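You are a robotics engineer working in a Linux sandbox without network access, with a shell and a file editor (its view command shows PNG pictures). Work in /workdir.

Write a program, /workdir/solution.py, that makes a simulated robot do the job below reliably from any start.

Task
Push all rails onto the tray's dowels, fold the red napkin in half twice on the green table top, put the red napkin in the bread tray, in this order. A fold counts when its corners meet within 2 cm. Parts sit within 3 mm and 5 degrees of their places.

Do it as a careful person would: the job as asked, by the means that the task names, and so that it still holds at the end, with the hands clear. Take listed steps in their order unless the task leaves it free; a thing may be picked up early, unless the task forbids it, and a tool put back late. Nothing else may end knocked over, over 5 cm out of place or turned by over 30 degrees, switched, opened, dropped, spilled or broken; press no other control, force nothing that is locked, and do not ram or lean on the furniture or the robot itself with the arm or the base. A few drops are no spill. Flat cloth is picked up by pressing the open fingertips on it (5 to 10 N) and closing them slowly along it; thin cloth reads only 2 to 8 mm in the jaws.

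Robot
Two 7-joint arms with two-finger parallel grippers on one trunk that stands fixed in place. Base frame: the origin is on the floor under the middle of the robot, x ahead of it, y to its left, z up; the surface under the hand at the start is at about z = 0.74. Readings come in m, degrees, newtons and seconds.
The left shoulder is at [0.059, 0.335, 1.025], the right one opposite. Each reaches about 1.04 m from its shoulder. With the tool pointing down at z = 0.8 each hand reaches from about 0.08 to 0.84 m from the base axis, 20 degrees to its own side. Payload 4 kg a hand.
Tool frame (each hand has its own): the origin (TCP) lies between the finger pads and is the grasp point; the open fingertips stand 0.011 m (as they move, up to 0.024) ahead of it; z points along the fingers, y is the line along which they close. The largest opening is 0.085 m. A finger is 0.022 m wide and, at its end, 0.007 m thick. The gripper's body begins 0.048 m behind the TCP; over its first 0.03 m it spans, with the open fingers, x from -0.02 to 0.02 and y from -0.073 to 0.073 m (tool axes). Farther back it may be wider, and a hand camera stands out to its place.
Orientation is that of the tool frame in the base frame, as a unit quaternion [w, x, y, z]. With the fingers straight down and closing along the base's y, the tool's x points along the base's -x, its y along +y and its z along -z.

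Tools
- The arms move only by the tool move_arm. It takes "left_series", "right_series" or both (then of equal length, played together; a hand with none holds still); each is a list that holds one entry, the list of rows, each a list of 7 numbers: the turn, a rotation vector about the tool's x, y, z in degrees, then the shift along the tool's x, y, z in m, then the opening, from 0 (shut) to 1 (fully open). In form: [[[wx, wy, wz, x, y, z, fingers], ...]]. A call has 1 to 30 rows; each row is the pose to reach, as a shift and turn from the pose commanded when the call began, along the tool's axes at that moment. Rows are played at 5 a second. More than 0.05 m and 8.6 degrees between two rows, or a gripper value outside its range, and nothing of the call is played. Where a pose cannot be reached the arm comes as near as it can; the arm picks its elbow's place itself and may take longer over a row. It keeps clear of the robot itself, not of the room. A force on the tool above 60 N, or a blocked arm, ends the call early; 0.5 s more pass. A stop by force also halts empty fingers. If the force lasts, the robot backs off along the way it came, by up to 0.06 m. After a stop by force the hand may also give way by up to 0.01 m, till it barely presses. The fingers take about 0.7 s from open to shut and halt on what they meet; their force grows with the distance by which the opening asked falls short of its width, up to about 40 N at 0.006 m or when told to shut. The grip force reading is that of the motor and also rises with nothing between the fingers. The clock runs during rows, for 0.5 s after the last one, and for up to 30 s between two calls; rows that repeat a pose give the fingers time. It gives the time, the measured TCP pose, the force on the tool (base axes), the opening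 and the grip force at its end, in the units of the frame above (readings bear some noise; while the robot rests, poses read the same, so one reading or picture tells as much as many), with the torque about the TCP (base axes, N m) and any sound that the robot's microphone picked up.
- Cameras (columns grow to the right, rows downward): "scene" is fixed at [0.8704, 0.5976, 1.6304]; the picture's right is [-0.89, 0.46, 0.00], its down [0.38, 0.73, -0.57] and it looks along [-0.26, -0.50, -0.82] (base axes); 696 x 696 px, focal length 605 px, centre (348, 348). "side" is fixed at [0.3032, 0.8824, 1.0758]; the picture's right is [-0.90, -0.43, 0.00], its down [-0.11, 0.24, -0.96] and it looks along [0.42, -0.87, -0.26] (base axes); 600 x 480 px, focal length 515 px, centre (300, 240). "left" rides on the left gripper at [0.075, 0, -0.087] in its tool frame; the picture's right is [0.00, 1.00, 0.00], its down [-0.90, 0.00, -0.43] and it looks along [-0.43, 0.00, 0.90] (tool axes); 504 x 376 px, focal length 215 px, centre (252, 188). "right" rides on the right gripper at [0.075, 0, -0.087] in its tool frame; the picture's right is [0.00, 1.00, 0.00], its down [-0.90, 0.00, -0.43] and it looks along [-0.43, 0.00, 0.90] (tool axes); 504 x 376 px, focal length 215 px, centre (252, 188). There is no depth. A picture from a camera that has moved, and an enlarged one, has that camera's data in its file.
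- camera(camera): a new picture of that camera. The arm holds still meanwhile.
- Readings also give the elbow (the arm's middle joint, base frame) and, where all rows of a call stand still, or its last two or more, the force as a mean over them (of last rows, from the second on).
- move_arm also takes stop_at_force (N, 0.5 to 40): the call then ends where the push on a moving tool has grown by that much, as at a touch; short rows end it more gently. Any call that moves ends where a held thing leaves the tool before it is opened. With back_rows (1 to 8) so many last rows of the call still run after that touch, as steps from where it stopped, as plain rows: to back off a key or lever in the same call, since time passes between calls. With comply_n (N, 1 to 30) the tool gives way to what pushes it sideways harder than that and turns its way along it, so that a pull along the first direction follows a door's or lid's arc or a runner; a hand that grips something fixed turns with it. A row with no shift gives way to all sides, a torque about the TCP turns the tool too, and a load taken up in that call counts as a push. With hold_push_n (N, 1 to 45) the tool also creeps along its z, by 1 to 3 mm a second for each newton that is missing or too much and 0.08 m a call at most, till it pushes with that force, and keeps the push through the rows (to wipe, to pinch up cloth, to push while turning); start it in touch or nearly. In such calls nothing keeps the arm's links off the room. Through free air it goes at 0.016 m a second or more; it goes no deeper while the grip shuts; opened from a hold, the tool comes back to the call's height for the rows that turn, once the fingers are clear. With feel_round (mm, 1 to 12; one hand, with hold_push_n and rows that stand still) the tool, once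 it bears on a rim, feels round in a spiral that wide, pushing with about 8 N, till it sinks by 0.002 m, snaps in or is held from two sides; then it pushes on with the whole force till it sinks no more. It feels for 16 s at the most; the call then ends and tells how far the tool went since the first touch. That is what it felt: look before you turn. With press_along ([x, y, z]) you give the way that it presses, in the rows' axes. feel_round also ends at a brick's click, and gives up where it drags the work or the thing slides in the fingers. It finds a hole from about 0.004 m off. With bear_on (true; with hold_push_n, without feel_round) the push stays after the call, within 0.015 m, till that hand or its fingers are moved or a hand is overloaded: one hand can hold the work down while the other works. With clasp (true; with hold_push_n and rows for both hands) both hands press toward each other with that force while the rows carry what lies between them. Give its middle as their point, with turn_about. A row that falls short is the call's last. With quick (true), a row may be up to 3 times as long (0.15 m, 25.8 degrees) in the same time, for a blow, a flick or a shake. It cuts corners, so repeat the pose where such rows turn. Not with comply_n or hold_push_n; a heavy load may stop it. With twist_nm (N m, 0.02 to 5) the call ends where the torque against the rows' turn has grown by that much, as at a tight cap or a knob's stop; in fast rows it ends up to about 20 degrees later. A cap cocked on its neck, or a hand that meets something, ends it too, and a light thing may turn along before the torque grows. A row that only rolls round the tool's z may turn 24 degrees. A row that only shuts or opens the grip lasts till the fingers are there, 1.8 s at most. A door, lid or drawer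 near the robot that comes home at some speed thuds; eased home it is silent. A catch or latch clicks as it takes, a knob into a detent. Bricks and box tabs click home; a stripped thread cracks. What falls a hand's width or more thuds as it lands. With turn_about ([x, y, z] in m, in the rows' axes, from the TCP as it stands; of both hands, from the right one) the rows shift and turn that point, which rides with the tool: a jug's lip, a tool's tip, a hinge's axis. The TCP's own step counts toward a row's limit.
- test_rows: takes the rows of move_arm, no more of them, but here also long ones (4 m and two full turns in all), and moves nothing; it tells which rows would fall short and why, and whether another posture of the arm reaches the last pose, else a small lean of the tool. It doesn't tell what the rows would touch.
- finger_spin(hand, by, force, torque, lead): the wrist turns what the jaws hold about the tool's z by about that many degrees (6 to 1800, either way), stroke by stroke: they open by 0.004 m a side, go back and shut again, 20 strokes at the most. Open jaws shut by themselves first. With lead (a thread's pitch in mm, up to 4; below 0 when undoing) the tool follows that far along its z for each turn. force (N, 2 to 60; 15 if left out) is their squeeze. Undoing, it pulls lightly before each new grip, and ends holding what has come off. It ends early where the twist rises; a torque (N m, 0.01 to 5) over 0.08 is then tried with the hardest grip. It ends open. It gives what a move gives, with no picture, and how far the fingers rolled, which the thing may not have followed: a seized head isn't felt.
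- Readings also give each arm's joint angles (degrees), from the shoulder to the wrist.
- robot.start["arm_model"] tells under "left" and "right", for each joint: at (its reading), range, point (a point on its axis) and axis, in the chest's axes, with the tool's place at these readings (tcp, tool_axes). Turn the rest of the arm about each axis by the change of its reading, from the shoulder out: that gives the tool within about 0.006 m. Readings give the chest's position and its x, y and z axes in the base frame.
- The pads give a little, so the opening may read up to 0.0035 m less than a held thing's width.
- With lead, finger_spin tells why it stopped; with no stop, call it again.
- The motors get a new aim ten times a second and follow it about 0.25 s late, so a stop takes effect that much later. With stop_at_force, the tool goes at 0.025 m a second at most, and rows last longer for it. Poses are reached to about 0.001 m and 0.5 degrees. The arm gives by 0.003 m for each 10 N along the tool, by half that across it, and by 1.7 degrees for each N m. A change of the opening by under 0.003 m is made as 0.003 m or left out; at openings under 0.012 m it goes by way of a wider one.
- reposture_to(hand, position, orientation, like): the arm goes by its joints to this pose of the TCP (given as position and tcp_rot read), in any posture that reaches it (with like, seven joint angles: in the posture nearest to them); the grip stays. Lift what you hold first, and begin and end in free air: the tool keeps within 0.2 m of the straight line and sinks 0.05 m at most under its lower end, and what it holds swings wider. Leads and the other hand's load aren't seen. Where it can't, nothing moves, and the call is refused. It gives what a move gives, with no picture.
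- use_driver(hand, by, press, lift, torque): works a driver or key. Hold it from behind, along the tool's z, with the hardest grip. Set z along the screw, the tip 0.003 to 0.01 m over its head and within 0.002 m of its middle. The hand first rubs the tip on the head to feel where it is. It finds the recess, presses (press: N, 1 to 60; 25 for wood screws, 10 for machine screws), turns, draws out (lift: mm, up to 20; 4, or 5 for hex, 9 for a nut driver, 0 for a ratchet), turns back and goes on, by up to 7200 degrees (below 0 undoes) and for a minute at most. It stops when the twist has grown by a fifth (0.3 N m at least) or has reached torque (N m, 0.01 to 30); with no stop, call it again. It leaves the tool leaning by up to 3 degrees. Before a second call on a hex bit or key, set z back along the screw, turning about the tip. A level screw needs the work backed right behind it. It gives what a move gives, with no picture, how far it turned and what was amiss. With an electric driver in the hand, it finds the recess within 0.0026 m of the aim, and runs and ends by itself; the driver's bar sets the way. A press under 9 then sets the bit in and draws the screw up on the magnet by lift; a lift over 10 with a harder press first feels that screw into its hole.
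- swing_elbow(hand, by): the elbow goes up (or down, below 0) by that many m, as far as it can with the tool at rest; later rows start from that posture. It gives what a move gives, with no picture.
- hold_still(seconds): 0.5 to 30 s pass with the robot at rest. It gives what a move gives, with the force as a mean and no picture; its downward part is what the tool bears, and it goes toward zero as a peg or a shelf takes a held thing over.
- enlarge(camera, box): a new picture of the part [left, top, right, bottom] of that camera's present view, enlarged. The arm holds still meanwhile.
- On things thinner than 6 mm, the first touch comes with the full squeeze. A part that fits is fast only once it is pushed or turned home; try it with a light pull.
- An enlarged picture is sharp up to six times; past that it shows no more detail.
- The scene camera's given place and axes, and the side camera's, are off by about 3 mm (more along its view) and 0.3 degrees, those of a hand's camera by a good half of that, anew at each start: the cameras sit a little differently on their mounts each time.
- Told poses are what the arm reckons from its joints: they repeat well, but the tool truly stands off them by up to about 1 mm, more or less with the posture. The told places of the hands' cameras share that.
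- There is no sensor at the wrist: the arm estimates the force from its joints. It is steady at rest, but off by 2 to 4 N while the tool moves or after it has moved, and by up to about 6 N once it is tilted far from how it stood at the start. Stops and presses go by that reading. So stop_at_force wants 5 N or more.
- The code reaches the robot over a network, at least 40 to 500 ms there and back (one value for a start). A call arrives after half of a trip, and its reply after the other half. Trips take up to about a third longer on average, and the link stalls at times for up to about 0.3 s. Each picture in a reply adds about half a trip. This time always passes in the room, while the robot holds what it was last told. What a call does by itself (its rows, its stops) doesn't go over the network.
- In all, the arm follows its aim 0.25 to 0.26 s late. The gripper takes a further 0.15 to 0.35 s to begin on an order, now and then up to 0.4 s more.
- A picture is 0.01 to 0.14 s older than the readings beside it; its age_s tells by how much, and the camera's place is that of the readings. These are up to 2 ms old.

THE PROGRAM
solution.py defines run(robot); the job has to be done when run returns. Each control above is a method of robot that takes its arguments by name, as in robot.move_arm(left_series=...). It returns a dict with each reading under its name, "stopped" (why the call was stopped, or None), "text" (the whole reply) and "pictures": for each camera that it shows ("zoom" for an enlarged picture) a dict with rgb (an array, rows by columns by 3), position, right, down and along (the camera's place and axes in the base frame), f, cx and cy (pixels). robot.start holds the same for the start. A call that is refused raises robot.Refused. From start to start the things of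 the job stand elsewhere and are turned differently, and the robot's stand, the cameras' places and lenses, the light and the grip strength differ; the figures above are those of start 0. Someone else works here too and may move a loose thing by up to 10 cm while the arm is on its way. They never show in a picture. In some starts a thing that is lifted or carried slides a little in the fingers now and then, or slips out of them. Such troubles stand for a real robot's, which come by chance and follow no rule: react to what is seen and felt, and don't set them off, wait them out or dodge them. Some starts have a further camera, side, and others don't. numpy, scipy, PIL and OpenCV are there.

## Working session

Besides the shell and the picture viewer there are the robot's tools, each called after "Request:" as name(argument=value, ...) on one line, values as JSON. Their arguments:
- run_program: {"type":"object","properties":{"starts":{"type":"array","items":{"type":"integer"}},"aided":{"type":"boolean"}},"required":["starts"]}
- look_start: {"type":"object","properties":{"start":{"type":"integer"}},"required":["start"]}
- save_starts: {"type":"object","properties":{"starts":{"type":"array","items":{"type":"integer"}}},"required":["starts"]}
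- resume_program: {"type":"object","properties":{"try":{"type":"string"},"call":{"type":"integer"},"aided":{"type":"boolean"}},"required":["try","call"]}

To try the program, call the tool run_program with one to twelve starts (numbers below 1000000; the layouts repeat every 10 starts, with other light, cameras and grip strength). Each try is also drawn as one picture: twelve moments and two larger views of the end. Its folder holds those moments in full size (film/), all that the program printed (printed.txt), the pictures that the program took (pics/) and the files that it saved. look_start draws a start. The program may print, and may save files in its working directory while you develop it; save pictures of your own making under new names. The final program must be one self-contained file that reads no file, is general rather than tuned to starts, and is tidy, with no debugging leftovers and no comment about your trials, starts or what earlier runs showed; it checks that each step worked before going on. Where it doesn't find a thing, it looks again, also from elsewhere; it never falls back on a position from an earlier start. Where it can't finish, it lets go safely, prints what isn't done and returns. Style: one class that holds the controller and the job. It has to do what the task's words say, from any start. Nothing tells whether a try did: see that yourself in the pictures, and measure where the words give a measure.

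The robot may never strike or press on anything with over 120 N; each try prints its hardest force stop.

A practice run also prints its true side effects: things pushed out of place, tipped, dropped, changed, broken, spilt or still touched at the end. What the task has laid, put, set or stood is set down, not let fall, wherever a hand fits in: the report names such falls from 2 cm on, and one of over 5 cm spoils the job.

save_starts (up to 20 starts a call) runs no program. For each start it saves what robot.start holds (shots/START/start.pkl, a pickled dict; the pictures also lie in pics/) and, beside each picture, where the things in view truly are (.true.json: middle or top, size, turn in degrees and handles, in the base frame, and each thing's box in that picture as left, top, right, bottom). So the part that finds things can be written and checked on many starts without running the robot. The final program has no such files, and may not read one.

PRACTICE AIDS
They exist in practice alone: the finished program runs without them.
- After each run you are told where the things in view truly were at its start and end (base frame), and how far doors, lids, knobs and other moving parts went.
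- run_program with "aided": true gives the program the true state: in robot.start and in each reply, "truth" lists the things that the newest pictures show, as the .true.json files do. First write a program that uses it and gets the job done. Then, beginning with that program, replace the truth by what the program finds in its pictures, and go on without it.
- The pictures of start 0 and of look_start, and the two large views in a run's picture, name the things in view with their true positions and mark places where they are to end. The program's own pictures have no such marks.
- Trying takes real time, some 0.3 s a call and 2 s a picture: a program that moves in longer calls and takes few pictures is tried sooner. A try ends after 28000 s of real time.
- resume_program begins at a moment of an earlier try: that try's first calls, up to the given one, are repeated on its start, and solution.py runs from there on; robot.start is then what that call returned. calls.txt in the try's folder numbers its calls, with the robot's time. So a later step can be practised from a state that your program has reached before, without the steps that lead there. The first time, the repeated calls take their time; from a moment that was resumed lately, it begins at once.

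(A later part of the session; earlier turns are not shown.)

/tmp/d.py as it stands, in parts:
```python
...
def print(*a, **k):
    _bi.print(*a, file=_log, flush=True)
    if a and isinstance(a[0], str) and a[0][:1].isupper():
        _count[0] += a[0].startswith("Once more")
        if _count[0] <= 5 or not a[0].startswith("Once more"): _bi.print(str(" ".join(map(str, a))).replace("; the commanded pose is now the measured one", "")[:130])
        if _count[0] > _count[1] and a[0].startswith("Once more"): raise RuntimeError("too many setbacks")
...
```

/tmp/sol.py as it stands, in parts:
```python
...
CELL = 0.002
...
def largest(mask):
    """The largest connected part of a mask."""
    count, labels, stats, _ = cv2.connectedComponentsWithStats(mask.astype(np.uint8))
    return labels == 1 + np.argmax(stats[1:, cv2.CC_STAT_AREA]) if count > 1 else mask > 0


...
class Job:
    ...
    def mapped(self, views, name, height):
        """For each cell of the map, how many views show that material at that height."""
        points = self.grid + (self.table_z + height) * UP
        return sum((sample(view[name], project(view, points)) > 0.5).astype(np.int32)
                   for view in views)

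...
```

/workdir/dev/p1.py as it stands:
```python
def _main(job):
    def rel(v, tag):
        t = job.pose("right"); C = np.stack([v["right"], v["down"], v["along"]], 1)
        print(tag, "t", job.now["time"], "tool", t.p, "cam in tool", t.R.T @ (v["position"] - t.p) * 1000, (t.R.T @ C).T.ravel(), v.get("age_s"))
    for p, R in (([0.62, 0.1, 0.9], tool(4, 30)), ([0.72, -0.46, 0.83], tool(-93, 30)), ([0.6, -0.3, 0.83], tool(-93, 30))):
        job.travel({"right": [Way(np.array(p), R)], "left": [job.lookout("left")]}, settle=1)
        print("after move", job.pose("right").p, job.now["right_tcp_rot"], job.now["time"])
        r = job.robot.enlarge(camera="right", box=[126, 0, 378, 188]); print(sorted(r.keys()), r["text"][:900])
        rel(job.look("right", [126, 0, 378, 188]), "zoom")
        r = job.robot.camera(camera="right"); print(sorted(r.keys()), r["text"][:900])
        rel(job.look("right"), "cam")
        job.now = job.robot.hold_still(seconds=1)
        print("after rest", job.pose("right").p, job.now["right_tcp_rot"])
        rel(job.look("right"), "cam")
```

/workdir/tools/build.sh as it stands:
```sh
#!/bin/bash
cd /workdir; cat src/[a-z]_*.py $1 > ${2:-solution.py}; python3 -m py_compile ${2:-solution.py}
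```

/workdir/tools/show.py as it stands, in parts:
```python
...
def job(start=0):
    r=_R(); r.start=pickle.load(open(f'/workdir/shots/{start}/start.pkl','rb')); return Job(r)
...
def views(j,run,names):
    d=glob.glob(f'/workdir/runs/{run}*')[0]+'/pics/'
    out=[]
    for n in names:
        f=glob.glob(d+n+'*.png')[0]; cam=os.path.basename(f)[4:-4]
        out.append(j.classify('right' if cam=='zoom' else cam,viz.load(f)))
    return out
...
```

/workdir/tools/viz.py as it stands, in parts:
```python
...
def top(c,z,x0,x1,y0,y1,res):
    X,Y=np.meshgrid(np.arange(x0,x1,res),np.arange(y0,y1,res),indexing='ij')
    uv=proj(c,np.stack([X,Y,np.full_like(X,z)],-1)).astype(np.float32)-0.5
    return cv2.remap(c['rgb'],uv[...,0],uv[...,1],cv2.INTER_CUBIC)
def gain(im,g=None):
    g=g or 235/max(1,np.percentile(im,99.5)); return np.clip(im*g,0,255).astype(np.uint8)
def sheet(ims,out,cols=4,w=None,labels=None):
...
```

```bash
cd /workdir; cat src/e_cloth* 
```

```text
    # ------------------------------------------------------------------ seeing the napkin

    @staticmethod
    def cloth_at(view, points):
        """At a 2-D array of points: 1 where a view shows cloth, -1 where none, 0 where it is blind."""
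        return sample(np.where(view["gripper"], 0, 2 * view["napkin"] - 1), project(view, points))

    def view_napkin(self):
        """A picture from straight above the napkin's near edge; notes the cells that it covers."""
        for aside in (0.0, 0.0, -0.2, 0.0, 0.2, 0.0, 0.0):
            if self.napkin is None:
                views = self.survey(aside)
            else:
                hand, other = HANDS if self.napkin[1] > 0.12 else HANDS[::-1]
                above = np.r_[min(self.napkin[0], 0.7) - 0.012, self.napkin[1], self.table_z + 0.275]
                self.travel({hand: [self.rise(hand, 0.13), Way(above, tool(0, 25), 1.0)],
                             other: self.lookout(other)}, settle=1)
                views = [self.look(hand)]
            cloth = morph(self.mapped(views, "napkin", 0.003) > 0, cv2.MORPH_OPEN, 2)
            self.cover = largest(cloth & morph(self.table, cv2.MORPH_DILATE, 25))
            points, expected = self.grid[self.cover], self.napkin
            self.napkin = np.r_[points[:, 0].min(), points[:, 1].mean()] if len(points) > 1000 else None
            if (expected is not None and self.napkin is not None
                    and (np.abs(self.napkin - expected) < [0.025, 0.06]).all()):
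                return views[0]
        raise Setback("the napkin is not in view")

    def measure_bench(self):
        """The frame in which the napkin is worked: on the table's near edge, clear of the tray."""
        above = Way(np.array([0.49, 0.0, self.table_z + 0.25]), tool(0, 25), 1.0)
        self.travel({"left": self.lookout("left"), "right": [self.rise("right", 0.13), above]}, settle=1)
        view = self.look("right")
        x, y = np.meshgrid(np.arange(0.4, 0.65, 0.0005), np.arange(-0.1, 0.35, 0.005))
        green = sample(view["green"], project(view, np.stack([x, y, np.full_like(x, self.table_z)], -1)))
        step = np.diff(cv2.blur(cv2.blur(green, (21, 1)), (21, 1)), axis=1)
        clear = step.max(1) > 0.04
        x, y = x[0, np.argmax(step, axis=1)][clear], y[clear, 0]
        if len(x) < 15:
            raise Setback("the table's edge cannot be made out")
        line = cv2.fitLine(np.float32(np.c_[x, y] * 1000), cv2.DIST_HUBER, 0, 0.01, 0.01).ravel()
        slope, y = line[0] / line[1], max(0.0, box_points(self.tray, *TRAY_SIZE[:2])[:, 1].max() + 0.21)
        self.bench = Pose(np.array([line[2] / 1000 + slope * (y - line[3] / 1000), y, self.table_z]),
                          turn(UP, -np.degrees(np.arctan(slope))))

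    def fit_corner(self, view, point, inward, search):
        """The square corner near a point; `inward` is the heading of its bisector.

        Tells how well the outline fits, and how well the stripes of one of the napkin's own corners.
        """
        point = np.r_[point[:2], self.table_z + 0.002]
        for step, swing in ((search / 6, 4.0), (0.001, 1.5)):
            along, off = np.meshgrid(np.linspace(0.004, 0.036, 9), np.array([-3, -1.2, 1.2, 3]) * step)
            marks = np.stack([np.r_[along, off], np.r_[off, along], np.zeros((8, 9))], -1).reshape(-1, 3)
            places = point + step * np.c_[np.indices((13, 13)).reshape(2, -1).T - 6, np.zeros(169)]
            headings = inward + swing * np.arange(-4, 5)
            cloth = self.cloth_at(view, np.vstack([places[:, None] + marks @ turn(UP, heading - 45).T
                                                   for heading in headings]))
            scores = (cloth * np.sign(marks[:, :2].min(1))).mean(1)
            best = int(np.argmax(scores))
            point, inward = places[best % 169], headings[best // 169]
        inside = np.stack([*np.meshgrid(*[np.arange(0.002, 0.052, 0.001)] * 2), np.zeros((50, 50))], -1)
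        stripes = np.exp(-(wrap(inside[..., :2] - STRIPE, STRIPE_PITCH) / 0.003) ** 2).max(-1)
        redness = sample(view["redness"], project(view, point + inside @ turn(UP, inward - 45).T))
        pattern = cv2.matchTemplate(-redness, np.float32(stripes[4:-4, 4:-4]), cv2.TM_CCOEFF_NORMED)
        return Corner(point, inward, scores[best], pattern.max())

    def trace_outline(self):
        """Points round the napkin, the share of cloth about each, and the heading to that cloth."""
        rings, _ = cv2.findContours(np.uint8(self.cover), cv2.RETR_EXTERNAL, cv2.CHAIN_APPROX_NONE)
        ring = max(rings, key=len)[:, 0]
        kernel, offsets = disc(10) / disc(10).sum(), np.indices((21, 21)) - 10
        share, x, y = (cv2.filter2D(np.float32(self.cover), -1, kernel * weight)[ring[:, 1], ring[:, 0]]
                       for weight in (1, *offsets))
        points = self.grid[ring[:, 1], ring[:, 0]] + self.table_z * UP
        return points, share, np.degrees(np.arctan2(y, x))

    def outline_tips(self, bluntest):
        """The places where the napkin's outline stands out, the sharpest first."""
        points, share, inward = self.trace_outline()
        tips = []
        for i in np.argsort(share):
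            if share[i] < bluntest and all(np.linalg.norm(points[i] - tip.p) > 0.025 for tip in tips):
                tips.append(Corner(points[i], inward[i]))
        return tips

    def own_corners(self, view):
        """The napkin's own corners that lie flat and free, the clearest first."""
        corners = (self.fit_corner(view, tip.p, tip.inward, 0.012) for tip in self.outline_tips(0.42))
        return sorted((corner for corner in corners if corner.fit > 0.8 and corner.pattern > 0.52),
                      key=lambda corner: -corner.pattern)

    def hem_likeness(self, view, points, inward):
        """Along the outline, how clearly the stripe that borders a hem runs beside it."""
        depths = np.arange(0.003, 0.031, 0.001)
        lines = points[:, None] + 0.002 * UP + depths[:, None] * np.array([*map(level, inward)])[:, None]
        redness = sample(view["redness"], project(view, lines))
        redness = uniform_filter1d(redness, 17, axis=0, mode="wrap")
        stripe = redness[:, np.abs(depths - STRIPE + 0.001) < 0.005].min(1)
        flanks = np.minimum(redness[:, :4].max(1), redness[:, depths > STRIPE + 0.009].min(1))
        return np.clip((flanks - stripe - 0.05) / 0.2, 0, 1)

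    def hem_ends(self, view, corner):
        """Along both hems from a corner: the length that is seen, and the tip in which it ends."""
        points, share, inward = self.trace_outline()
        likeness = self.hem_likeness(view, points, inward) - np.clip(5 * (share - 0.6), 0, 1)
        start = np.argmin(np.linalg.norm(points - corner.p, axis=1))
        for sense in (1, -1):
            walk = (start + sense * np.arange(0, len(points) // 2, 3)) % len(points)
            steps = np.r_[0, np.linalg.norm(np.diff(points[walk], axis=0), axis=1)]
            notches = np.maximum.accumulate(np.maximum(share[walk] - 0.6, 0))
            merit = np.cumsum(steps * (likeness[walk] - 0.12)) - 0.15 * share[walk] - 0.3 * notches
            if self.half_open():
                merit -= np.abs((points[walk] - corner.p) @ turn(UP, corner.inward - 45))[:, :2].min(1)
            spans = np.linalg.norm(points[walk] - corner.p, axis=1)
            fitting = (np.cumsum(steps) < NAPKIN) & (spans > 0.14)
            if fitting.any():
                i = walk[fitting][np.argmax(merit[fitting])]
                yield merit[fitting].max(), corner, Corner(points[i], inward[i])

    def half_open(self):
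        return self.cover.sum() * CELL ** 2 > 0.42 * NAPKIN ** 2

    def lies_open(self, view):
        """Whether the napkin lies spread out, with both corners of its near hem flat and free."""
        ends = self.next_hem(0)
        corners = [] if ends is None else self.own_corners(view)
        return bool(corners) and all(min(np.linalg.norm(corner.p - end) for corner in corners) < 0.02
                                     for end in ends)

    def next_hem(self, folds):
        """The left and right end of the hem to grip next; None unless the shape fits so many folds.

        Of the napkin folded twice that is its last crease, which holds all layers together.
        """
        points = self.grid[self.cover][:, :2]
        box = np.c_[cv2.boxPoints(cv2.minAreaRect(np.float32(points))), np.full(4, self.table_z)]
        facing, hems = level(self.crease if folds == 2 else 20), []
        for ends in permutations(box, 2):
            hem = hem_between(*ends)
            size = np.linalg.norm(ends[0] - ends[1]), 2 * hem.R[:, 0] @ (box.mean(0) - hem.p)
            if (all(least < side < most for side, (least, most) in zip(size, SHAPES[folds]))
                    and len(points) * CELL ** 2 > 0.85 * np.prod(size) and (folds or hem.R[0, 0] > 0.7)):
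                hems.append(ends)
        return max(hems, key=lambda ends: hem_between(*ends).R[:, 0] @ facing, default=None)

    def ruled(self, hem):
        """The frame of a ruler that is laid against the outline in the middle of a hem."""
        frames = [Pose(hem.p, turn(UP, skew) @ hem.R) for skew in np.linspace(-5, 5, 41)]
        depths = [np.sort((self.grid[self.cover] - p) @ R[:, 0])[:15].mean() for p, R in frames]
        return shifted(frames[np.argmax(depths)], max(depths))

    def lies_smooth(self, view, hem):
        """Whether the stripes run evenly along and across a hem, as they do not on a rucked layer."""
        points = self.grid[morph(self.cover, cv2.MORPH_ERODE, 3)] + (self.table_z + 0.004) * UP
        redness = sample(view["redness"], project(view, points[None]))[0]
        stripes = np.maximum(np.median(redness) - redness, 0)
        stripes -= stripes.mean()
        waves = np.array([[hem.R @ level(axis + skew) / (STRIPE_PITCH * scale)
                           for skew in np.linspace(-6, 6, 9) for scale in np.linspace(0.94, 1.02, 5)]
                          for axis in (0, 90)])
        evenness = np.abs(np.exp(2j * np.pi * waves @ points.T) @ stripes).max(1)
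        return evenness.min() > 0.24 * np.abs(stripes).sum()

    def count_folds(self, view):
        """Keep the count of folds while the napkin looks so; else it is 0 if open, or None."""
        ends = None if self.folds is None else self.next_hem(self.folds)
        if ends is None or self.folds and not self.lies_smooth(view, hem_between(*ends)):
            self.folds = 0 if self.lies_open(view) else None

    def check_cloth(self, hand, point):
        """Make sure, by a hand's camera, that the cloth about a point still lies as it was seen."""
        near = np.linalg.norm(self.grid[..., :2] - point[:2], axis=-1) < 0.055
        seen = self.cloth_at(self.look(hand), self.grid[near][None] + (self.table_z + 0.004) * UP)[0]
        parts = morph(self.cover, cv2.MORPH_ERODE, 2), ~morph(self.cover, cv2.MORPH_DILATE, 4)
        inside, outside = (seen[part[near]].sum() / max(np.abs(seen[part[near]]).sum(), 1)
                           for part in parts)
        if inside < 0.45 or outside > -0.8:
            raise Setback("the napkin is no longer where it was seen")

    # ------------------------------------------------------------------ handling the napkin

    @staticmethod
    def hem_ways(frame, hold, places):
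        """Ways for hands that hold a hem, through places: its x and z in a frame, lean, opening."""
        def way(grip, x, z, lean, opening=None):
            R = frame.R @ turn([0, -1, 0], lean) @ grip.R
            return Way(frame.p + frame.R @ (grip.p + [x, 0, z]) - TIP * R[:, 2], R, opening)

        return {hand: [way(grip, *place) for place in places] for hand, grip in hold.items()}

    def carry(self, frame, places, **options):
        """Move the held hem through places, and make sure that it is still held."""
        self.travel(self.hem_ways(frame, self.hold, places), **options)
        if min(map(self.gap, self.hold)) < EMPTY:
            raise Setback("the napkin has " + SLIPPED)

    def release(self, frame, places, **options):
        paths, self.hold = self.hem_ways(frame, self.hold, places), {}
        self.play(paths, **options)
        self.napkin = frame.p[:2] + [places[0][0], 0]

    def touch(self, hand, depth):
        """Lower fingertips that are within `depth` of the cloth until they bear on it."""
        if not self.shift(hand, -(depth + 0.01) * UP, step=0.005, stop_at_force=6):
            raise Setback("the fingers felt nothing under them")

    def pinch_pose(self, hand, corner):
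        """The pose that pinches a corner across its bisector, leaning as little as reach allows."""
        heading = 135 * SIDE[hand] + wrap(corner.inward + 45 * SIDE[hand])
        if heading * SIDE[hand] > 150:
            heading -= 180 * SIDE[hand]
        spot = corner.p + 0.022 * level(corner.inward)
        for lean in (0, 15, -15, 30, -30, 40, -40) if spot[0] > self.bench.p[0] + 0.015 else ():
            R = tool(heading, lean)
            p = spot - TIP * R[:, 2]
            if self.spare_reach(hand, p + 0.075 * UP, R) > 0:
                return Pose(p, R)
        return None

    def pinch(self, plan):
        """Press the open fingertips on each hand's corner, close them slowly along it, and lift it."""
        poses = {hand: self.pinch_pose(hand, corner) for hand, corner in plan.items()}
        self.travel({hand: [self.rise(hand, 0.11), Way(poses[hand].p + 0.075 * UP, poses[hand].R, 0.55)]
                     if hand in plan else self.lookout(hand) for hand in HANDS}, settle=1)
        for hand, corner in plan.items():
            self.check_cloth(hand, corner.p)
            clear = 0.05 if self.inside_tray(corner.p, 0.04) else 0.018
            self.move(hand, poses[hand].p + clear * UP)
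            self.touch(hand, clear)
        for hand, (_, R) in poses.items():
            self.move(hand, opening=0.0, rows=10, hold_push_n=8, press_along=[*map(float, -R[2])])
            if self.gap(hand) < EMPTY:
                raise Setback("the pinch caught no cloth")
            heading = 135 if R[:, 0] @ level(plan[hand].inward) < 0 else -45
            self.hold[hand] = Pose(np.zeros(3), tool(heading * SIDE[hand], 10, -90 * SIDE[hand]))
        self.play({hand: [Way(self.aim[hand].p + 0.12 * UP)] for hand in plan}, step=0.04)

    def stretch(self):
        """Hang the napkin from both hands, and draw it taut between them."""
        half = min(0.1, np.linalg.norm(self.aim["left"].p - self.aim["right"].p) / 2)
        for hand, grip in self.hold.items():
            grip.p[:] = 0.02, half * SIDE[hand], 0
        self.carry(self.bench, [(0.04, 0.34, 0)], step=0.04, settle=1)
        before = self.aim["left"].p - self.aim["right"].p
        self.play({hand: [Way(self.aim[hand].p + (0.152 - half) * SIDE[hand] * self.bench.R[:, 1])]
                   for hand in HANDS}, step=0.005, stop_at_force=6)
        self.aim = {hand: self.pose(hand) for hand in HANDS}
        gained = (self.aim["left"].p - self.aim["right"].p - before) @ self.bench.R[:, 1]
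< truncated lines 250-271 >
...ows=3)
        self.napkin = self.bench.p[:2] + [0.1, 0]

    def pinch_plans(self, view):
        """Corners for the hands to hang the napkin from, those most likely to open it first.

        Layers that stay together when both hands hang them, part when they hang from one.
        """
        def apart(pair):
            return np.abs(pair[0].p - pair[1].p)

        corners, tips = self.own_corners(view), self.outline_tips(0.52)[:6]
        hems = [hem for corner in corners for hem in self.hem_ends(view, corner)]
        pairs = [*sorted(combinations(corners, 2), key=lambda pair: max(pair[0].p[0], pair[1].p[0])),
                 *(hem[1:] for hem in sorted(hems, key=lambda hem: -hem[0]))]
        if self.stretches > 3 or self.next_hem(1) or self.next_hem(2):
            pairs = []
        elif self.stretches:
            pairs += sorted(combinations(tips, 2), key=lambda pair: apart(pair) @ [1, -2, 0])
        plans = [dict(zip(HANDS, sorted(pair, key=lambda corner: -corner.p[1]))) for pair in pairs
                 if apart(pair)[1] > max(0.125, 0.8 * apart(pair)[0])
                 and np.linalg.norm(apart(pair)) < NAPKIN + 0.012]
        plans += [{HANDS[int(corner.p[1] < 0)]: corner}
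                  for corner in corners + sorted(tips, key=lambda tip: tip.p[0])]
        return [plan for plan in plans if all(self.pinch_pose(*item) for item in plan.items())]

    def spread(self, view, attempt):
        """Pinch the napkin up, hang it and lay it out."""
        plans = self.pinch_plans(view)
        if not plans:
            raise Setback("the napkin lies out of reach")
        self.pinch(plans[attempt // 2 % len(plans)])
        if len(self.hold) == 2:
            self.stretch()
        self.stretches, self.draped = (self.stretches + 1 if len(self.hold) == 2 else 0), False
        self.lay_out()

    def press(self, places, R, opening):
        """Set each hand's fingertips down on its place on the napkin."""
        self.travel({hand: [self.rise(hand, 0.1), Way(places[hand] + 0.08 * UP, R, opening),
                            Way(places[hand] + 0.045 * UP)]
                     if hand in places else self.lookout(hand) for hand in HANDS})
        for hand in places:
            self.touch(hand, 0.03)

    def slide(self, paths):
        """Slide the pressing fingertips level through ways, and lift them off."""
        for hand, ways in paths.items():
            z = self.aim[hand].p[2] - 0.002
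            ways[:] = [Way(np.r_[p[:2], z], R) for p, R, _ in (Way(self.aim[hand].p), *ways)]
        self.play(paths, step=0.015, settle=1)
        self.play({hand: [Way(self.aim[hand].p + 0.07 * UP)] for hand in paths})

    def drag(self, hem, x):
        """Press on the napkin and slide it until its hem lies along the table's edge, x inside it."""
        goal = shifted(self.bench, x)
        angle = wrap(heading_of(goal.R[:, 0]) - heading_of(hem.R[:, 0]))
        if self.folds == 0:
            places, opening = {hand: shifted(hem, 0.06, 0.12 * SIDE[hand]).p for hand in HANDS}, 0.5
        else:
            ahead = 0.06 if x < 0 else NAPKIN / 2 / self.folds
            places, opening = {HANDS[int(hem.p[1] < 0.03)]: shifted(hem, ahead).p}, 1.0
        if self.folds == 1:
            angle += np.clip(angle, -TWIST_LAG, TWIST_LAG)
        R = tool(-angle / 2, 10)
        self.press(places, R, opening)
        parts = np.linspace(0, angle, int(abs(angle) / 8) + 2)[int(self.folds == 0):]
        motion = compose(goal, inverse(hem))
        self.slide({hand: [Way(compose(motion, self.aim[hand]).p, turn(UP, part) @ R) for part in parts]
                    for hand in places})
        self.napkin, self.crease = goal.p[:2], 0.0

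    def drape(self, view):
        """Slide a side that is folded in over the table's edge, where it falls open, and back.

        False unless the napkin lies half open, in reach, and with just one free corner at the front.
        """
        corners = [corner for corner in self.own_corners(view) if 15 < abs(wrap(corner.inward)) < 75]
        if len(corners) != 1 or not self.half_open():
            return False
        corner, = corners
        side, R = -1 if wrap(corner.inward) < 0 else 1, tool(0, 25)
        frame = Pose(np.r_[corner.p[:2], self.table_z], turn(UP, corner.inward - 45 * side))
        near, far, apart = HANDS[side > 0], HANDS[side < 0], np.array([0.15, 0.13 * side, 0])
        spots = {near: shifted(frame, 0.04, 0.04 * side).p, far: shifted(frame, 0.19, 0.17 * side).p}
        places = {hand: spot - TIP * R[:, 2] * [1, 1, 0] for hand, spot in spots.items()}
        if (sample(self.cover, cells([list(spots.values())])).min() < 1
                or self.spare_reach(far, places[far] + 0.08 * UP, R) < 0):
            return False
        self.draped = True
        self.press(places, R, 0.0)
        paths = {near: [], far: []}
        for x, y, angle in DRAPE:
            p = shifted(self.bench, x, 0.03 + y * side).p
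            paths[far].append(Way(p))
            paths[near].append(Way(p - self.bench.R @ turn(UP, angle * side) @ apart))
        self.slide(paths)
        self.napkin = self.bench.p[:2] + [0.06, 0.03]
        return True

    def scoop(self, hem, width, grips, splay):
        """Grip an overhanging hem by its faces: one finger lifts it, the other closes on it from above.

        `grips` gives each hand's place along the hem.
        """
        def jaws(x, z, opening):
            """The place that puts the lower fingertip at x and z."""
            across, back = opening * JAW / 2, 0.013 * opening ** 2
            return x + (across + back) * np.sqrt(0.5), z + (across - back) * np.sqrt(0.5), 45, opening

        middle = compose(inverse(self.bench), hem).p[1]
        hold = {hand: Pose(np.array([0, middle + y, 0]), tool(90 * SIDE[hand], -splay))
                for hand, y in grips.items()}
        paths = self.hem_ways(self.bench, hold, [jaws(-0.035, 0.06, 0.9)])
        self.travel({hand: [self.rise(hand, 0.11), *paths[hand]] if hand in hold else self.lookout(hand)
                     for hand in HANDS}, settle=1)
        for hand in hold:
            self.check_cloth(hand, hem.p + SIDE[hand] * width / 2 * hem.R[:, 1])
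        self.travel(self.hem_ways(self.bench, hold, [jaws(-0.03, -0.03, 0.9)]))
        under = [jaws(x, z, 0.9) for x, z in ((-0.001, -0.03), (-0.001, -0.002), (0.003, 0.003))]
        self.play(self.hem_ways(self.bench, hold, under), step=0.012, settle=1)
        self.play(self.hem_ways(self.bench, hold, [jaws(0.003, 0.003, opening)
                                                   for opening in np.linspace(0.75, 0, 6)]), settle=1)
        if min(map(self.gap, hold)) < 2 * EMPTY:
            raise Setback("the jaws did not close on the hem")
        frame = compose(inverse(hem), self.bench)
        self.hold = {hand: compose(frame, Pose(grip.p + [0.003, 0, 0], grip.R))
                     for hand, grip in hold.items()}
        self.carry(hem, [(0.0, 0.04, 45)], step=0.02)

    def lower_hem(self, guess, width, search):
        """The frame of the hem that lies on the table below the held one, by both hands' cameras."""
        corners = [self.fit_corner(self.look(hand), shifted(guess, 0, SIDE[hand] * width / 2).p,
                                   heading_of(guess.R[:, 0]) - 45 * SIDE[hand], search)
                   for hand in HANDS]
        if (min(corner.fit for corner in corners) < 0.5
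                or abs(np.linalg.norm(corners[0].p - corners[1].p) - width) > 0.02):
            raise Setback("the lower edge does not lie flat")
        return hem_between(*(np.r_[corner.p[:2], self.table_z] for corner in corners))

    def fold(self, hem, width):
        """Hang the napkin from a hem, lay its lower half down and bring the hem onto the lower edge.

        The way back follows the line on which the upper layer hangs slack and drags nothing.
        """
        splay = 17 if self.folds else -150 * self.bench.p[1]
        self.scoop(hem, width, {hand: SIDE[hand] * (width / 2 - 0.024) for hand in HANDS}, splay)
        bunched = max(map(self.gap, HANDS)) > BUNCHED
        self.carry(self.bench, [(0.017, 0.2, 25)], step=0.04)
        if bunched:
            raise Setback("the hem is bunched in the jaws")
        self.draw_in(self.bench)
        lower = shifted(self.bench, 0.06)
        self.carry(lower, [(0.135, 0.15, 10)], step=0.025, settle=1)
        lower = self.lower_hem(lower, width, 0.042)
        self.carry(lower, [(0.115, 0.145, 25), (0.065, 0.095, 35)], step=0.025, settle=1)
        lower = self.lower_hem(lower, width, 0.021)
        low = 0.019 if self.folds else 0.016
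        self.carry(lower, [(0.05, 0.078, 45), (0.016, 0.042, 45), (0.004, low, 45)],
                   step=0.015, settle=1)
        self.release(lower, [*[(0.004, low, 45, 0.17)] * 3, (-0.036, low + 0.012, 45),
                             (-0.041, 0.1, 45)], step=0.015)
        self.view_napkin()
        depth = min(np.ptp(self.grid[self.cover] @ lower.R @ level(skew)) for skew in range(-8, 9))
        if self.next_hem(self.folds + 1) is None or depth > NAPKIN / 2 + 0.009:
            raise Setback("the fold's corners do not meet")
        self.folds, self.crease = self.folds + 1, 180.0

    def compartment(self):
        """The frame on the floor of the napkin's compartment, its x away from the robot."""
        return Pose(self.tray.p + self.tray.R @ [TRAY_INSIDE, 0, TRAY_SIZE[2] / 2],
                    turn(UP, wrap(heading_of(self.tray.R[:, 0]), 180)))

    def inside_tray(self, points, margin):
        frame = self.compartment()
        return (np.abs((points - frame.p) @ frame.R)[..., :2] < np.add([0.111, 0.116], margin)).all(-1)

    def lies_in_tray(self):
        """Whether a view from above the tray shows the napkin in its compartment, and still folded."""
        if not self.on_tray(np.r_[self.napkin, self.table_z]):
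            return False
        points = self.grid[largest(self.mapped([self.view_tray()], "napkin", TRAY_TOP + 0.004) > 0)]
        if len(points) < 1000:
            return False
        sides = cv2.minAreaRect(np.float32(points[:, :2]))[1]
        return self.inside_tray(points, 0.02).mean() > 0.95 and 0.125 < min(sides) and max(sides) < 0.19

    def put_in_tray(self, hem, width):
        """Draw the folded napkin by its crease: round to the tray, over its side and into it.

        Its loose end trails all the way; hung from one hand, its layers would part and pleat.
        """
        self.view_tray()
        self.scoop(hem, width, {"right": 0.0}, -11)
        pivot = shifted(hem, 0.105)
        for angle, radius in ((0, 0.1), (35, 0.11), (70, 0.12), (105, 0.135)):
            self.crease = angle
            self.carry(Pose(pivot.p, turn(UP, angle) @ pivot.R), [(-radius, 0.07, 40)], step=0.015)
        middle, R = self.compartment()
        frame, self.crease = Pose(middle, turn(UP, 90) @ R), heading_of(R[:, 1])
        self.carry(frame, [(0.15, 0.09, 35), (0.04, 0.08, 30), (-0.03, 0.055, 22), (-0.068, 0.02, 18)],
                   step=0.015, settle=1)
        self.release(frame, [(-0.068, 0.02, 18, 0.25)] * 3 + [(-0.093, 0.08, 18)], step=0.015)

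    def let_go_of_napkin(self):
        """Lay down cloth that is still held, and open and raise the hands."""
        self.aim = {hand: self.pose(hand) for hand in HANDS}
        self.hold = {hand: grip for hand, grip in self.hold.items() if self.gap(hand) >= EMPTY}
        height = min((self.aim[hand].p[2] - self.table_z for hand in self.hold), default=0.0)
        if self.folds == 2 and height > 0.04:
            self.shift("right", (0.04 - height) * UP, step=0.005, stop_at_force=6)
        elif height > 0.08:
            for hand in set(HANDS) - set(self.hold):
                self.travel({hand: self.lookout(hand)})
            self.lay_out()
        self.hold = {}
        paths = {hand: [Way(p + 0.003 * UP, opening=max(self.opening[hand], 0.4)),
                        Way(p + 0.003 * UP - R[:, 2] * [0.056, 0.056, 0.016])]
                 for hand, (p, R) in self.aim.items() if p[2] < self.table_z + 0.08}
        if paths:
            self.play(paths, step=0.015, rows=3)

    def work_hem(self, view, ends, attempt):
        """Bring a hem over the table's edge, or, once it is there, fold or carry the napkin by it.

        Corners that stand out over the edge droop and look short; there the outline counts.
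        """
        outline = hem_between(*ends)
        heading = heading_of(outline.R[:, 0])
        ends = np.array([[*self.fit_corner(view, end, heading - 45 * side, 0.012).p[:2], self.table_z]
                         for end, side in zip(ends, (1, -1))])
        hem, width = hem_between(*ends), np.linalg.norm(ends[0] - ends[1])
        inside = (ends - self.bench.p) @ self.bench.R[:, 0]
        if inside.max() < 0.002 or self.folds == 1:
            outline = shifted(outline, 0.0015) if self.folds else self.ruled(outline)
            hem = shifted(outline, 0.0, outline.R[:, 1] @ (hem.p - outline.p))
        (x, y, _), R = compose(inverse(self.bench), hem)
        askew, overhang = abs(heading_of(R[:, 0])), OVERHANG[self.folds] - 0.003 * (attempt % 2)
        if (inside.max() < 0.002 and abs(x + overhang - 0.001) < 0.005 and abs(y) < 0.02
                and width / 2 * np.radians(askew) < 0.008):
            (self.fold if self.folds < 2 else self.put_in_tray)(hem, width)
        elif inside.min() > 0 and askew < 15:
            self.drag(hem, -overhang)
        else:
            self.drag(hem, 0.035)
            if inside.max() < 0.002:
                raise Setback("the hem did not stand out evenly")

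    def fold_and_place_napkin(self):
        """Look at the napkin and do what its state calls for, until it lies folded in the tray."""
        failures, upset = 0, False
        for _ in range(45):
            try:
                if upset:
                    self.let_go_of_napkin()
                    self.travel({hand: self.lookout(hand) for hand in HANDS})
                    upset = False
                if self.bench is None:
                    self.view_tray()
                    self.measure_bench()
                view = self.view_napkin()
                if self.folds == 2 and self.lies_in_tray():
                    return
                if (self.cover & footprint(self.tray, *TRAY_SIZE[:2])).any():
                    self.folds, self.draped = None, True
                else:
                    self.count_folds(view)
                if self.folds is not None:
                    self.work_hem(view, self.next_hem(self.folds), failures)
                elif self.draped or not self.drape(view):
                    self.spread(view, failures)
                    failures = 0
            except Setback as setback:
                print("Once more:", setback)
                failures, upset = failures + 1, True
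        raise Setback("the napkin does not lie folded in the tray")
```

```bash
cd /workdir; ls runs | grep ^093; ls runs/093_start419 runs/093_start419/pics | head -120; cat runs/093_start419/printed.txt | tail -30; cat runs/093_start405/printed.txt | tail -20; cat /tmp/p1.py; cat /tmp/seq.py
```

```text
093_start400
093_start401
093_start402
093_start403
093_start404
093_start405
093_start406
093_start407
093_start408
093_start409
093_start414
093_start419
runs/093_start419:
calls.txt
film
film.png
pics
printed.txt
solution.py

runs/093_start419/pics:
000_left.json
000_left.png
000_right.json
000_right.png
000_scene.json
000_scene.png
000_side.json
000_side.png
004_zoom.json
004_zoom.png
005_zoom.json
005_zoom.png
006_left.json
006_left.png
007_right.json
007_right.png
008_scene.json
008_scene.png
010_right.json
010_right.png
012_right.json
012_right.png
015_right.json
015_right.png
017_right.json
017_right.png
026_right.json
026_right.png
029_left.json
029_left.png
030_right.json
030_right.png
031_scene.json
031_scene.png
033_right.json
033_right.png
038_zoom.json
038_zoom.png
041_zoom.json
041_zoom.png
042_right.json
042_right.png
054_right.json
054_right.png
057_left.json
057_left.png
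058_right.json
058_right.png
059_scene.json
059_scene.png
061_right.json
061_right.png
066_zoom.json
066_zoom.png
069_zoom.json
069_zoom.png
070_right.json
070_right.png
082_right.json
082_right.png
084_right.json
084_right.png
094_right.json
094_right.png
097_left.json
097_left.png
098_right.json
098_right.png
099_scene.json
099_scene.png
101_right.json
101_right.png
106_zoom.json
106_zoom.png
109_zoom.json
109_zoom.png
110_right.json
110_right.png
121_right.json
121_right.png
124_left.json
124_left.png
125_right.json
125_right.png
126_scene.json
126_scene.png
128_left.json
128_left.png
135_right.json
135_right.png
137_left.json
137_left.png
138_right.json
138_right.png
139_scene.json
139_scene.png
141_left.json
141_left.png
152_right.json
152_right.png
156_zoom.json
156_zoom.png
158_zoom.json
158_zoom.png
160_right.json
160_right.png
172_right.json
172_right.png
174_left.json
174_left.png
175_right.json
Once more: the jaws did not close on the rail
Once more: the napkin has left the tool
Once more: the hem did not stand out evenly
The rails are on their dowels, and the folded napkin lies in the tray.
Once more: stopped in row 4 (right hand): the held thing left the tool; the commanded pose is now the measured one
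Once more: stopped in row 9 (left hand): the held thing left the tool; the commanded pose is now the measured one
Once more: stopped in row 12 (left hand): the held thing left the tool; the commanded pose is now the measured one
Once more: the hem did not stand out evenly
The rails are on their dowels, and the folded napkin lies in the tray.
import sys; sys.path.insert(0,'/workdir/tools')
from show import *
j=job(0); j.table[:]=True
ims=[];lab=[]
for run,n in (('092_start314','326'),('092_start314','333'),('092_start314','339'),('092_start314','362'),('092_start314','365')):
    v,=views(j,run,[n]); v['gripper']=np.zeros(v['light'].shape,bool)
    c=largest(morph(j.mapped([v],'napkin',0.003)>0,cv2.MORPH_OPEN,2)); P=j.grid[c][:,:2]
    r=cv2.minAreaRect(np.float32(P)); print(run,n,np.round(r[1],4),round(r[2],1),'fill %.2f'%(c.sum()*CELL**2/np.prod(r[1])),[(a,round(np.ptp(P@level(a)[:2]),3)) for a in range(-12,5,2)])
    x0,y0=P[:,0].mean()-.18,P[:,1].mean()-.18
    ims.append(np.ascontiguousarray(viz.gain(viz.top(v,0.743,x0,x0+.36,y0,y0+.36,0.0006)))[::-1,::-1]); lab.append(n)
ims.append(cv2.resize(viz.gain(viz.load('runs/092_start314/pics/355_left.png')['rgb'])[60:260,50:300],(600,600))); lab.append('355')
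viz.sheet(ims,'/tmp/m.png',3,None,lab)
import sys,re; sys.path.insert(0,'/workdir/tools')
from viz import *
d=glob.glob(f'/workdir/runs/{sys.argv[1]}*')[0]; a,b=int(sys.argv[2]),int(sys.argv[3]); cols=int(sys.argv[4]); w=int(sys.argv[5])
fs=[f for f in sorted(glob.glob(d+'/pics/*.png')) if a<=int(f.split('/')[-1][:3])<=b and re.search('left|right',f.split('/')[-1])]
sheet([gain(load(f)['rgb']) for f in fs],'/tmp/m.png',cols,w,[f.split('/')[-1][:-4] for f in fs]); print([f.split('/')[-1][:-4] for f in fs])
```

```bash
cd /workdir; sed -n 245,275p src/e_cloth.py; cat tools/show.py; cat tools/ends.py; cat src/z_run.py; sed -n 1,70p src/a_head.py
```

```text
        before = self.aim["left"].p - self.aim["right"].p
        self.play({hand: [Way(self.aim[hand].p + (0.152 - half) * SIDE[hand] * self.bench.R[:, 1])]
                   for hand in HANDS}, step=0.005, stop_at_force=6)
        self.aim = {hand: self.pose(hand) for hand in HANDS}
        gained = (self.aim["left"].p - self.aim["right"].p - before) @ self.bench.R[:, 1]
        for hand, grip in self.hold.items():
            grip.p[1] += SIDE[hand] * (gained - 0.014) / 2

    def draw_in(self, frame):
        """Hang the held hem before the table and draw the cloth in over the edge, which lays it flat."""
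        self.carry(frame, [(0.0, 0.38, 0), (-0.11, 0.38, 0)], step=0.035, settle=2)
        self.carry(frame, [(-0.11, 0.2, 10), (0.047, 0.19, 15), (0.147, 0.17, 20), (0.28, 0.11, 30)],
                   step=0.035)

    def lay_out(self):
        """Lay the hanging napkin out at full length and let go of it.

        From one hand it is laid aslant, so that a hem at its lowest corner runs across the table.
        """
        side = sum(SIDE[hand] for hand in self.hold)
        frame = Pose(shifted(self.bench, 0, -0.06 * side).p, turn(UP, 22 * side) @ self.bench.R)
        x, lean = (0.45, 45) if side else (0.32, 30)
        if side:
            self.hold = {hand: Pose(np.zeros(3), tool(0, 10, -90 * side)) for hand in self.hold}
        self.draw_in(frame)
        self.carry(frame, [(x, 0.02, lean)], step=0.03)
        self.release(frame, [(x, 0.02, lean, 0.5), (x - 0.02, 0.1, lean)], rows=3)
        self.napkin = self.bench.p[:2] + [0.1, 0]

    def pinch_plans(self, view):
        """Corners for the hands to hang the napkin from, those most likely to open it first.
import sys; sys.path[:0]=['/workdir/tools','/tmp']
import viz, pickle, numpy as np, glob, os
from sol import *
class _R: pass
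def job(start=0):
    r=_R(); r.start=pickle.load(open(f'/workdir/shots/{start}/start.pkl','rb')); return Job(r)
def masks(v):
    return np.dstack([v['napkin']*255+v['rail']*110+v['tray']*230,v['green']*140+v['tray']*200,v['rail']*255]).astype(np.uint8)
def views(j,run,names):
    d=glob.glob(f'/workdir/runs/{run}*')[0]+'/pics/'
    out=[]
    for n in names:
        f=glob.glob(d+n+'*.png')[0]; cam=os.path.basename(f)[4:-4]
        out.append(j.classify('right' if cam=='zoom' else cam,viz.load(f)))
    return out
import sol, zlib, re
_src=open('/workdir/dev/trace.py').read(); exec(_src[_src.index('def _rich'):_src.index('_RESUME = None')], vars(sol))
def at(run,call):
    """Job with the state after `call` calls of a run (offline)."""
    j=job(0); vars(j).update(sol._rich(pickle.loads(zlib.decompress(pickle.load(open(f'/workdir/runs/{run}/state.pkl','rb'))[call])))); return j
_M=np.array([[0,1,0],[-.9023,0,-.431],[-.431,0,.9023]]).T
def pic(run,call):
    """file of the picture taken by call number `call` (1-based as in log.txt)"""
    d=f'/workdir/runs/{run}'; L=[l.split() for l in open(d+'/calls.txt') if l[0].isdigit()]
    fs=[f for f in sorted(glob.glob(d+'/pics/*.png')) if not os.path.basename(f).startswith('000')]
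    k=[int(l[0]) for l in L if l[-1] in ('camera','enlarge')]
    return fs[k.index(call)-len(k)]
def see(run,call,cam=None):
    """(job, view) for the picture of that call, with the calibrated camera place"""
    j=at(run,call-1); f=pic(run,call); c=viz.load(f); cam=cam or os.path.basename(f)[4:-4].replace('zoom','right')
    class R:
        def camera(s,camera): return {"pictures":{camera:c}}
    j.robot=R()
    if cam in HANDS:
        Rt=np.stack([c['right'],c['down'],c['along']],1)@_M.T; q=Rotation.from_matrix(Rt).as_quat()
        j.now=dict(j.now); j.now.update({cam+'_position':c['position']-Rt@[.075,0,-.087],cam+'_tcp_rot':[q[3],*q[:3]],cam+'_finger_gap':j.opening[cam]*JAW})
    return j,j.look(cam)
def draw(j,v,pose,boxes,z=2):
    im=cv2.resize(viz.gain(v['rgb']),None,fx=z,fy=z); P=lambda u: tuple(np.round(u*z+(z-1)/2).astype(int).tolist())
    for b in boxes:
        pts,nrm,off,_=j.edge_offsets(v,pose,b,0.003)
        for u in project(v,pose.p+j.outline(v,pose,b)[0]@pose.R.T): cv2.circle(im,P(u),1,(255,255,0),-1)
        for u in project(v,pose.p+pts@pose.R.T)+nrm*off[:,None]: cv2.circle(im,P(u),1,(255,0,255),-1)
    return im
"""tools/ends.py RUN...: the last large view of each run, cropped"""
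import sys,glob; sys.path.insert(0,'/workdir/tools')
from PIL import Image, ImageDraw
import numpy as np
runs=sorted(sum((glob.glob(f'/workdir/runs/{a}*') for a in sys.argv[1:]),[]))
ims=[]
for r in runs:
    p=sorted(glob.glob(r+'/pics/*right*.png'))[-1]
    im=Image.open(p).convert('RGB').crop((152,10,352,240)).resize((360,414),Image.LANCZOS)
    a=np.asarray(im).astype(float); a=np.clip(a*min(3,110/a.mean()),0,255); im=Image.fromarray(a.astype('uint8'))
    ImageDraw.Draw(im).text((4,4),r.split('/')[-1],fill=(255,255,0)); ims.append(im)
W=min(5,len(ims)); S=Image.new('RGB',(360*W,414*((len(ims)+W-1)//W)))
for i,im in enumerate(ims): S.paste(im,(360*(i%W),414*(i//W)))
S.save('/tmp/m.png')

    # ------------------------------------------------------------------ the job

    def confirm_rails(self):
        self.check_slots(self.view_tray())
        if len(self.seated) < len(SLOTS):
            raise Setback("a rail is no longer seen on its dowels")

    def clear_hands(self):
        """Set down what is held, and raise the open hands."""
        def raise_hands():
            self.play({hand: [self.rise(hand, 0.2), Way(opening=1.0)] for hand in HANDS})

        for step in (self.let_go if self.bench is None else self.let_go_of_napkin, raise_hands):
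            try:
                step()
            except Setback as setback:
                print("While letting go:", setback)

    def run(self):
        steps = [("pushing the rails onto the dowels", self.build_tray),
                 ("folding the napkin and putting it in the tray", self.fold_and_place_napkin),
                 ("the last check of the rails", self.confirm_rails)]
        try:
            while steps:
                steps[0][1]()
                del steps[0]
            print("The rails are on their dowels, and the folded napkin lies in the tray.")
        except Setback as setback:
            print("Stopped, since %s. Not done: %s." % (setback, "; ".join(name for name, _ in steps)))
        finally:
            self.clear_hands()


def run(robot):
    Job(robot).run()
"""Build the bread tray, fold the napkin twice and lay it in the tray."""
from collections import namedtuple
from contextlib import suppress
from itertools import combinations, permutations

import cv2
import numpy as np
from scipy.ndimage import uniform_filter1d
from scipy.spatial.transform import Rotation

Pose = namedtuple("Pose", "p R")
Way = namedtuple("Way", "p R opening", defaults=(None, None, None))
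Rail = namedtuple("Rail", "kind pose standing")
Box = namedtuple("Box", "size inside outside middle", defaults=(np.zeros(3),))
Corner = namedtuple("Corner", "p inward fit pattern", defaults=(0.0, 0.0))

HANDS = ("left", "right")
SIDE = {"left": 1.0, "right": -1.0}
UP = np.array([0.0, 0.0, 1.0])
SLIPPED = "left the tool"

# The robot (m).
SHOULDER = {hand: np.array([0.059, 0.335 * SIDE[hand], 1.025]) for hand in HANDS}
WRIST = 0.31            # from the TCP back to the wrist
REACH = 0.712           # from the shoulder to the wrist, the elbow still bent
JAW = 0.085
TIP = 0.0245            # from the TCP to the shut fingertips
EASY_POSTURE = [0, 25, 0, 90, 0, 60, 0]     # joint angles (degrees) with the elbow well up

# The parts (m). The tray's x runs along it, toward the end with the divider.
RAIL_SIZE = {"short": np.array([0.234, 0.016, 0.03]), "long": np.array([0.328, 0.016, 0.03])}
RAIL_HOLE = {"short": 0.085, "long": 0.12}
TRAY_SIZE = np.array([0.33, 0.27, 0.01])
TRAY_TOP = 0.012
DOWEL = 0.024
SLOTS = {
    "far": ("short", 0.156, 0.0),
    "divider": ("short", 0.085, 0.0),
    "near": ("short", -0.156, 0.0),
    "right": ("long", 0.0, -0.126),
    "left": ("long", 0.0, 0.126),
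}
TRAY_INSIDE = -0.035    # the middle of the napkin's compartment, along the tray
RAIL_LEAN = 30.0        # degrees; the hand's camera then looks about straight down

# The napkin (m). A hem's frame lies in the middle of an edge, its x pointing into the cloth.
NAPKIN = 0.325
SHAPES = {              # after so many folds: the least and the most along a hem, and across it
    0: ((0.3, 0.35), (0.175, 0.345)),
    1: ((0.14, 0.178), (0.172, 0.345)),
    2: ((0.14, 0.185), (0.135, 0.18)),
}
STRIPE = 0.013          # from an edge to the first stripe, give or take 0.003
STRIPE_PITCH = 0.0295
OVERHANG = (0.016, 0.018, 0.02)     # after so many folds: how far a hem can stand out unsupported
DRAPE = (               # x and y of the far hand, and the napkin's turn, out over the edge and back
    (0.23, 0.08, 20), (0.16, 0.1, 40), (0.11, 0.11, 60), (0.015, 0.11, 60), (0.015, 0.11, 60),
    (0.21, 0.11, 60), (0.24, 0.09, 40), (0.25, 0.06, 20), (0.25, 0.02, 0),
)
TWIST_LAG = 3.5         # degrees by which a long strip lags behind the fingertips that turn it
EMPTY = 0.0005          # jaws that read less hold no cloth
BUNCHED = 0.004         # jaws that read more hold more than a flat hem

# The map of the table: rows along x, columns along y.
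MAP_ORIGIN = np.array([0.3, -1.0])
MAP_SHAPE = (440, 1000)
CELL = 0.002


class Setback(Exception):
```

```bash
cd /workdir; tools/build.sh "" /tmp/sol.py; ls runs/093_start419/pics | grep png | tail -32 | tr '\n' ' '; echo; ls runs/093_start405/pics | grep png | tail -32 | tr '\n' ' '; echo; cat > /tmp/q1.py <<'E'
import sys; sys.path.insert(0,'/workdir/tools')
from show import *
j=job(0); j.table[:]=True
ims=[];lab=[]
for r in sorted(glob.glob('/workdir/runs/09[23]_start*'))+sorted(glob.glob('/workdir/runs/085_start*')):
    run=os.path.basename(r)
    fs=sorted(glob.glob(r+'/pics/*right.png'))
    n=os.path.basename(fs[-1])[:3]
    v,=views(j,run,[n]); v['gripper']=np.zeros(v['light'].shape,bool)
    c=largest(j.mapped([v],'napkin',0.016)>0); P=j.grid[c][:,:2]
    if len(P)<1000: print(run,'none'); continue
    rr=cv2.minAreaRect(np.float32(P)); print(run,n,np.round(sorted(rr[1]),4),round(rr[2],1),'area %.4f fill %.3f'%(c.sum()*CELL**2,c.sum()*CELL**2/np.prod(rr[1])))
    x0,y0=P[:,0].mean()-.12,P[:,1].mean()-.12
    ims.append(np.ascontiguousarray(viz.gain(viz.top(v,0.756,x0,x0+.24,y0,y0+.24,0.0008)))[::-1,::-1]); lab.append(run[-3:])
viz.sheet(ims[12:24],'/tmp/m.png',4,None,lab[12:24])
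E
python3 /tmp/q1.py
```

```text
278_right.png 295_right.png 297_right.png 305_right.png 307_left.png 308_right.png 318_left.png 319_right.png 321_left.png 322_right.png 326_right.png 328_right.png 335_right.png 341_right.png 349_right.png 355_right.png 357_left.png 358_right.png 368_left.png 369_right.png 371_left.png 372_right.png 378_right.png 380_right.png 387_right.png 394_right.png 396_right.png 398_right.png 412_right.png 414_right.png 416_right.png 418_right.png 
269_right.png 271_left.png 274_right.png 292_right.png 299_right.png 302_left.png 303_right.png 312_left.png 313_right.png 315_left.png 316_right.png 321_right.png 323_right.png 331_right.png 337_right.png 345_right.png 351_right.png 353_left.png 354_right.png 364_left.png 365_right.png 367_left.png 368_right.png 374_right.png 376_right.png 383_right.png 390_right.png 392_right.png 394_right.png 408_right.png 410_right.png 412_right.png 
092_start300 401 [0.164 0.164] -0.0 area 0.0263 fill 0.979
092_start301 390 [0.162 0.164] 90.0 area 0.0256 fill 0.962
092_start302 437 [0.1654 0.1662] 87.3 area 0.0266 fill 0.967
092_start303 380 [0.1594 0.1633] 88.2 area 0.0254 fill 0.975
092_start304 359 [0.166 0.166] 90.0 area 0.0269 fill 0.975
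092_start305 348 [0.1639 0.1641] 87.7 area 0.0263 fill 0.978
092_start306 384 [0.1645 0.1647] 89.1 area 0.0268 fill 0.988
092_start307 378 [0.1627 0.1636] 1.5 area 0.0260 fill 0.977
092_start308 395 [0.1627 0.1636] 87.8 area 0.0260 fill 0.979
092_start309 354 [0.162 0.164] 90.0 area 0.0260 fill 0.980
092_start314 759 [0.164 0.166] 90.0 area 0.0266 fill 0.977
092_start319 432 [0.1644 0.1664] 89.1 area 0.0268 fill 0.981
093_start400 371 [0.1636 0.164 ] 0.9 area 0.0263 fill 0.980
093_start401 353 [0.16  0.164] 90.0 area 0.0260 fill 0.992
093_start402 369 [0.1629 0.1645] 1.5 area 0.0265 fill 0.987
093_start403 384 [0.1622 0.1657] 1.1 area 0.0262 fill 0.975
093_start404 490 [0.1626 0.1644] 88.3 area 0.0258 fill 0.964
093_start405 412 [0.1658 0.1672] 87.5 area 0.0262 fill 0.943
093_start406 370 [0.1609 0.1631] 88.1 area 0.0257 fill 0.980
093_start407 347 [0.16  0.162] 90.0 area 0.0255 fill 0.984
093_start408 344 [0.162 0.164] 90.0 area 0.0260 fill 0.980
093_start409 359 [0.1622 0.166 ] 1.9 area 0.0265 fill 0.984
093_start414 352 [0.162 0.164] 90.0 area 0.0261 fill 0.981
093_start419 418 [0.1724 0.1744] 1.1 area 0.0281 fill 0.933
085_start200 353 [0.164 0.164] 0.0 area 0.0266 fill 0.990
085_start201 356 [0.162 0.166] 90.0 area 0.0265 fill 0.985
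085_start202 359 [0.1617 0.1629] 89.0 area 0.0258 fill 0.978
085_start203 345 [0.1612 0.162 ] 1.6 area 0.0260 fill 0.995
085_start204 365 [0.1605 0.1628] 87.7 area 0.0249 fill 0.954
085_start205 403 [0.166 0.166] 90.0 area 0.0270 fill 0.980
085_start206 389 [0.1658 0.1662] 1.0 area 0.0269 fill 0.977
085_start207 434 [0.163  0.1634] 0.8 area 0.0263 fill 0.987
085_start208 353 [0.1631 0.1642] 88.8 area 0.0260 fill 0.969
085_start209 365 [0.166 0.168] 0.0 area 0.0272 fill 0.975
085_start214 355 [0.1704 0.174 ] 53.1 area 0.0267 fill 0.901
085_start219 347 [0.1624 0.1678] 0.9 area 0.0265 fill 0.974
```

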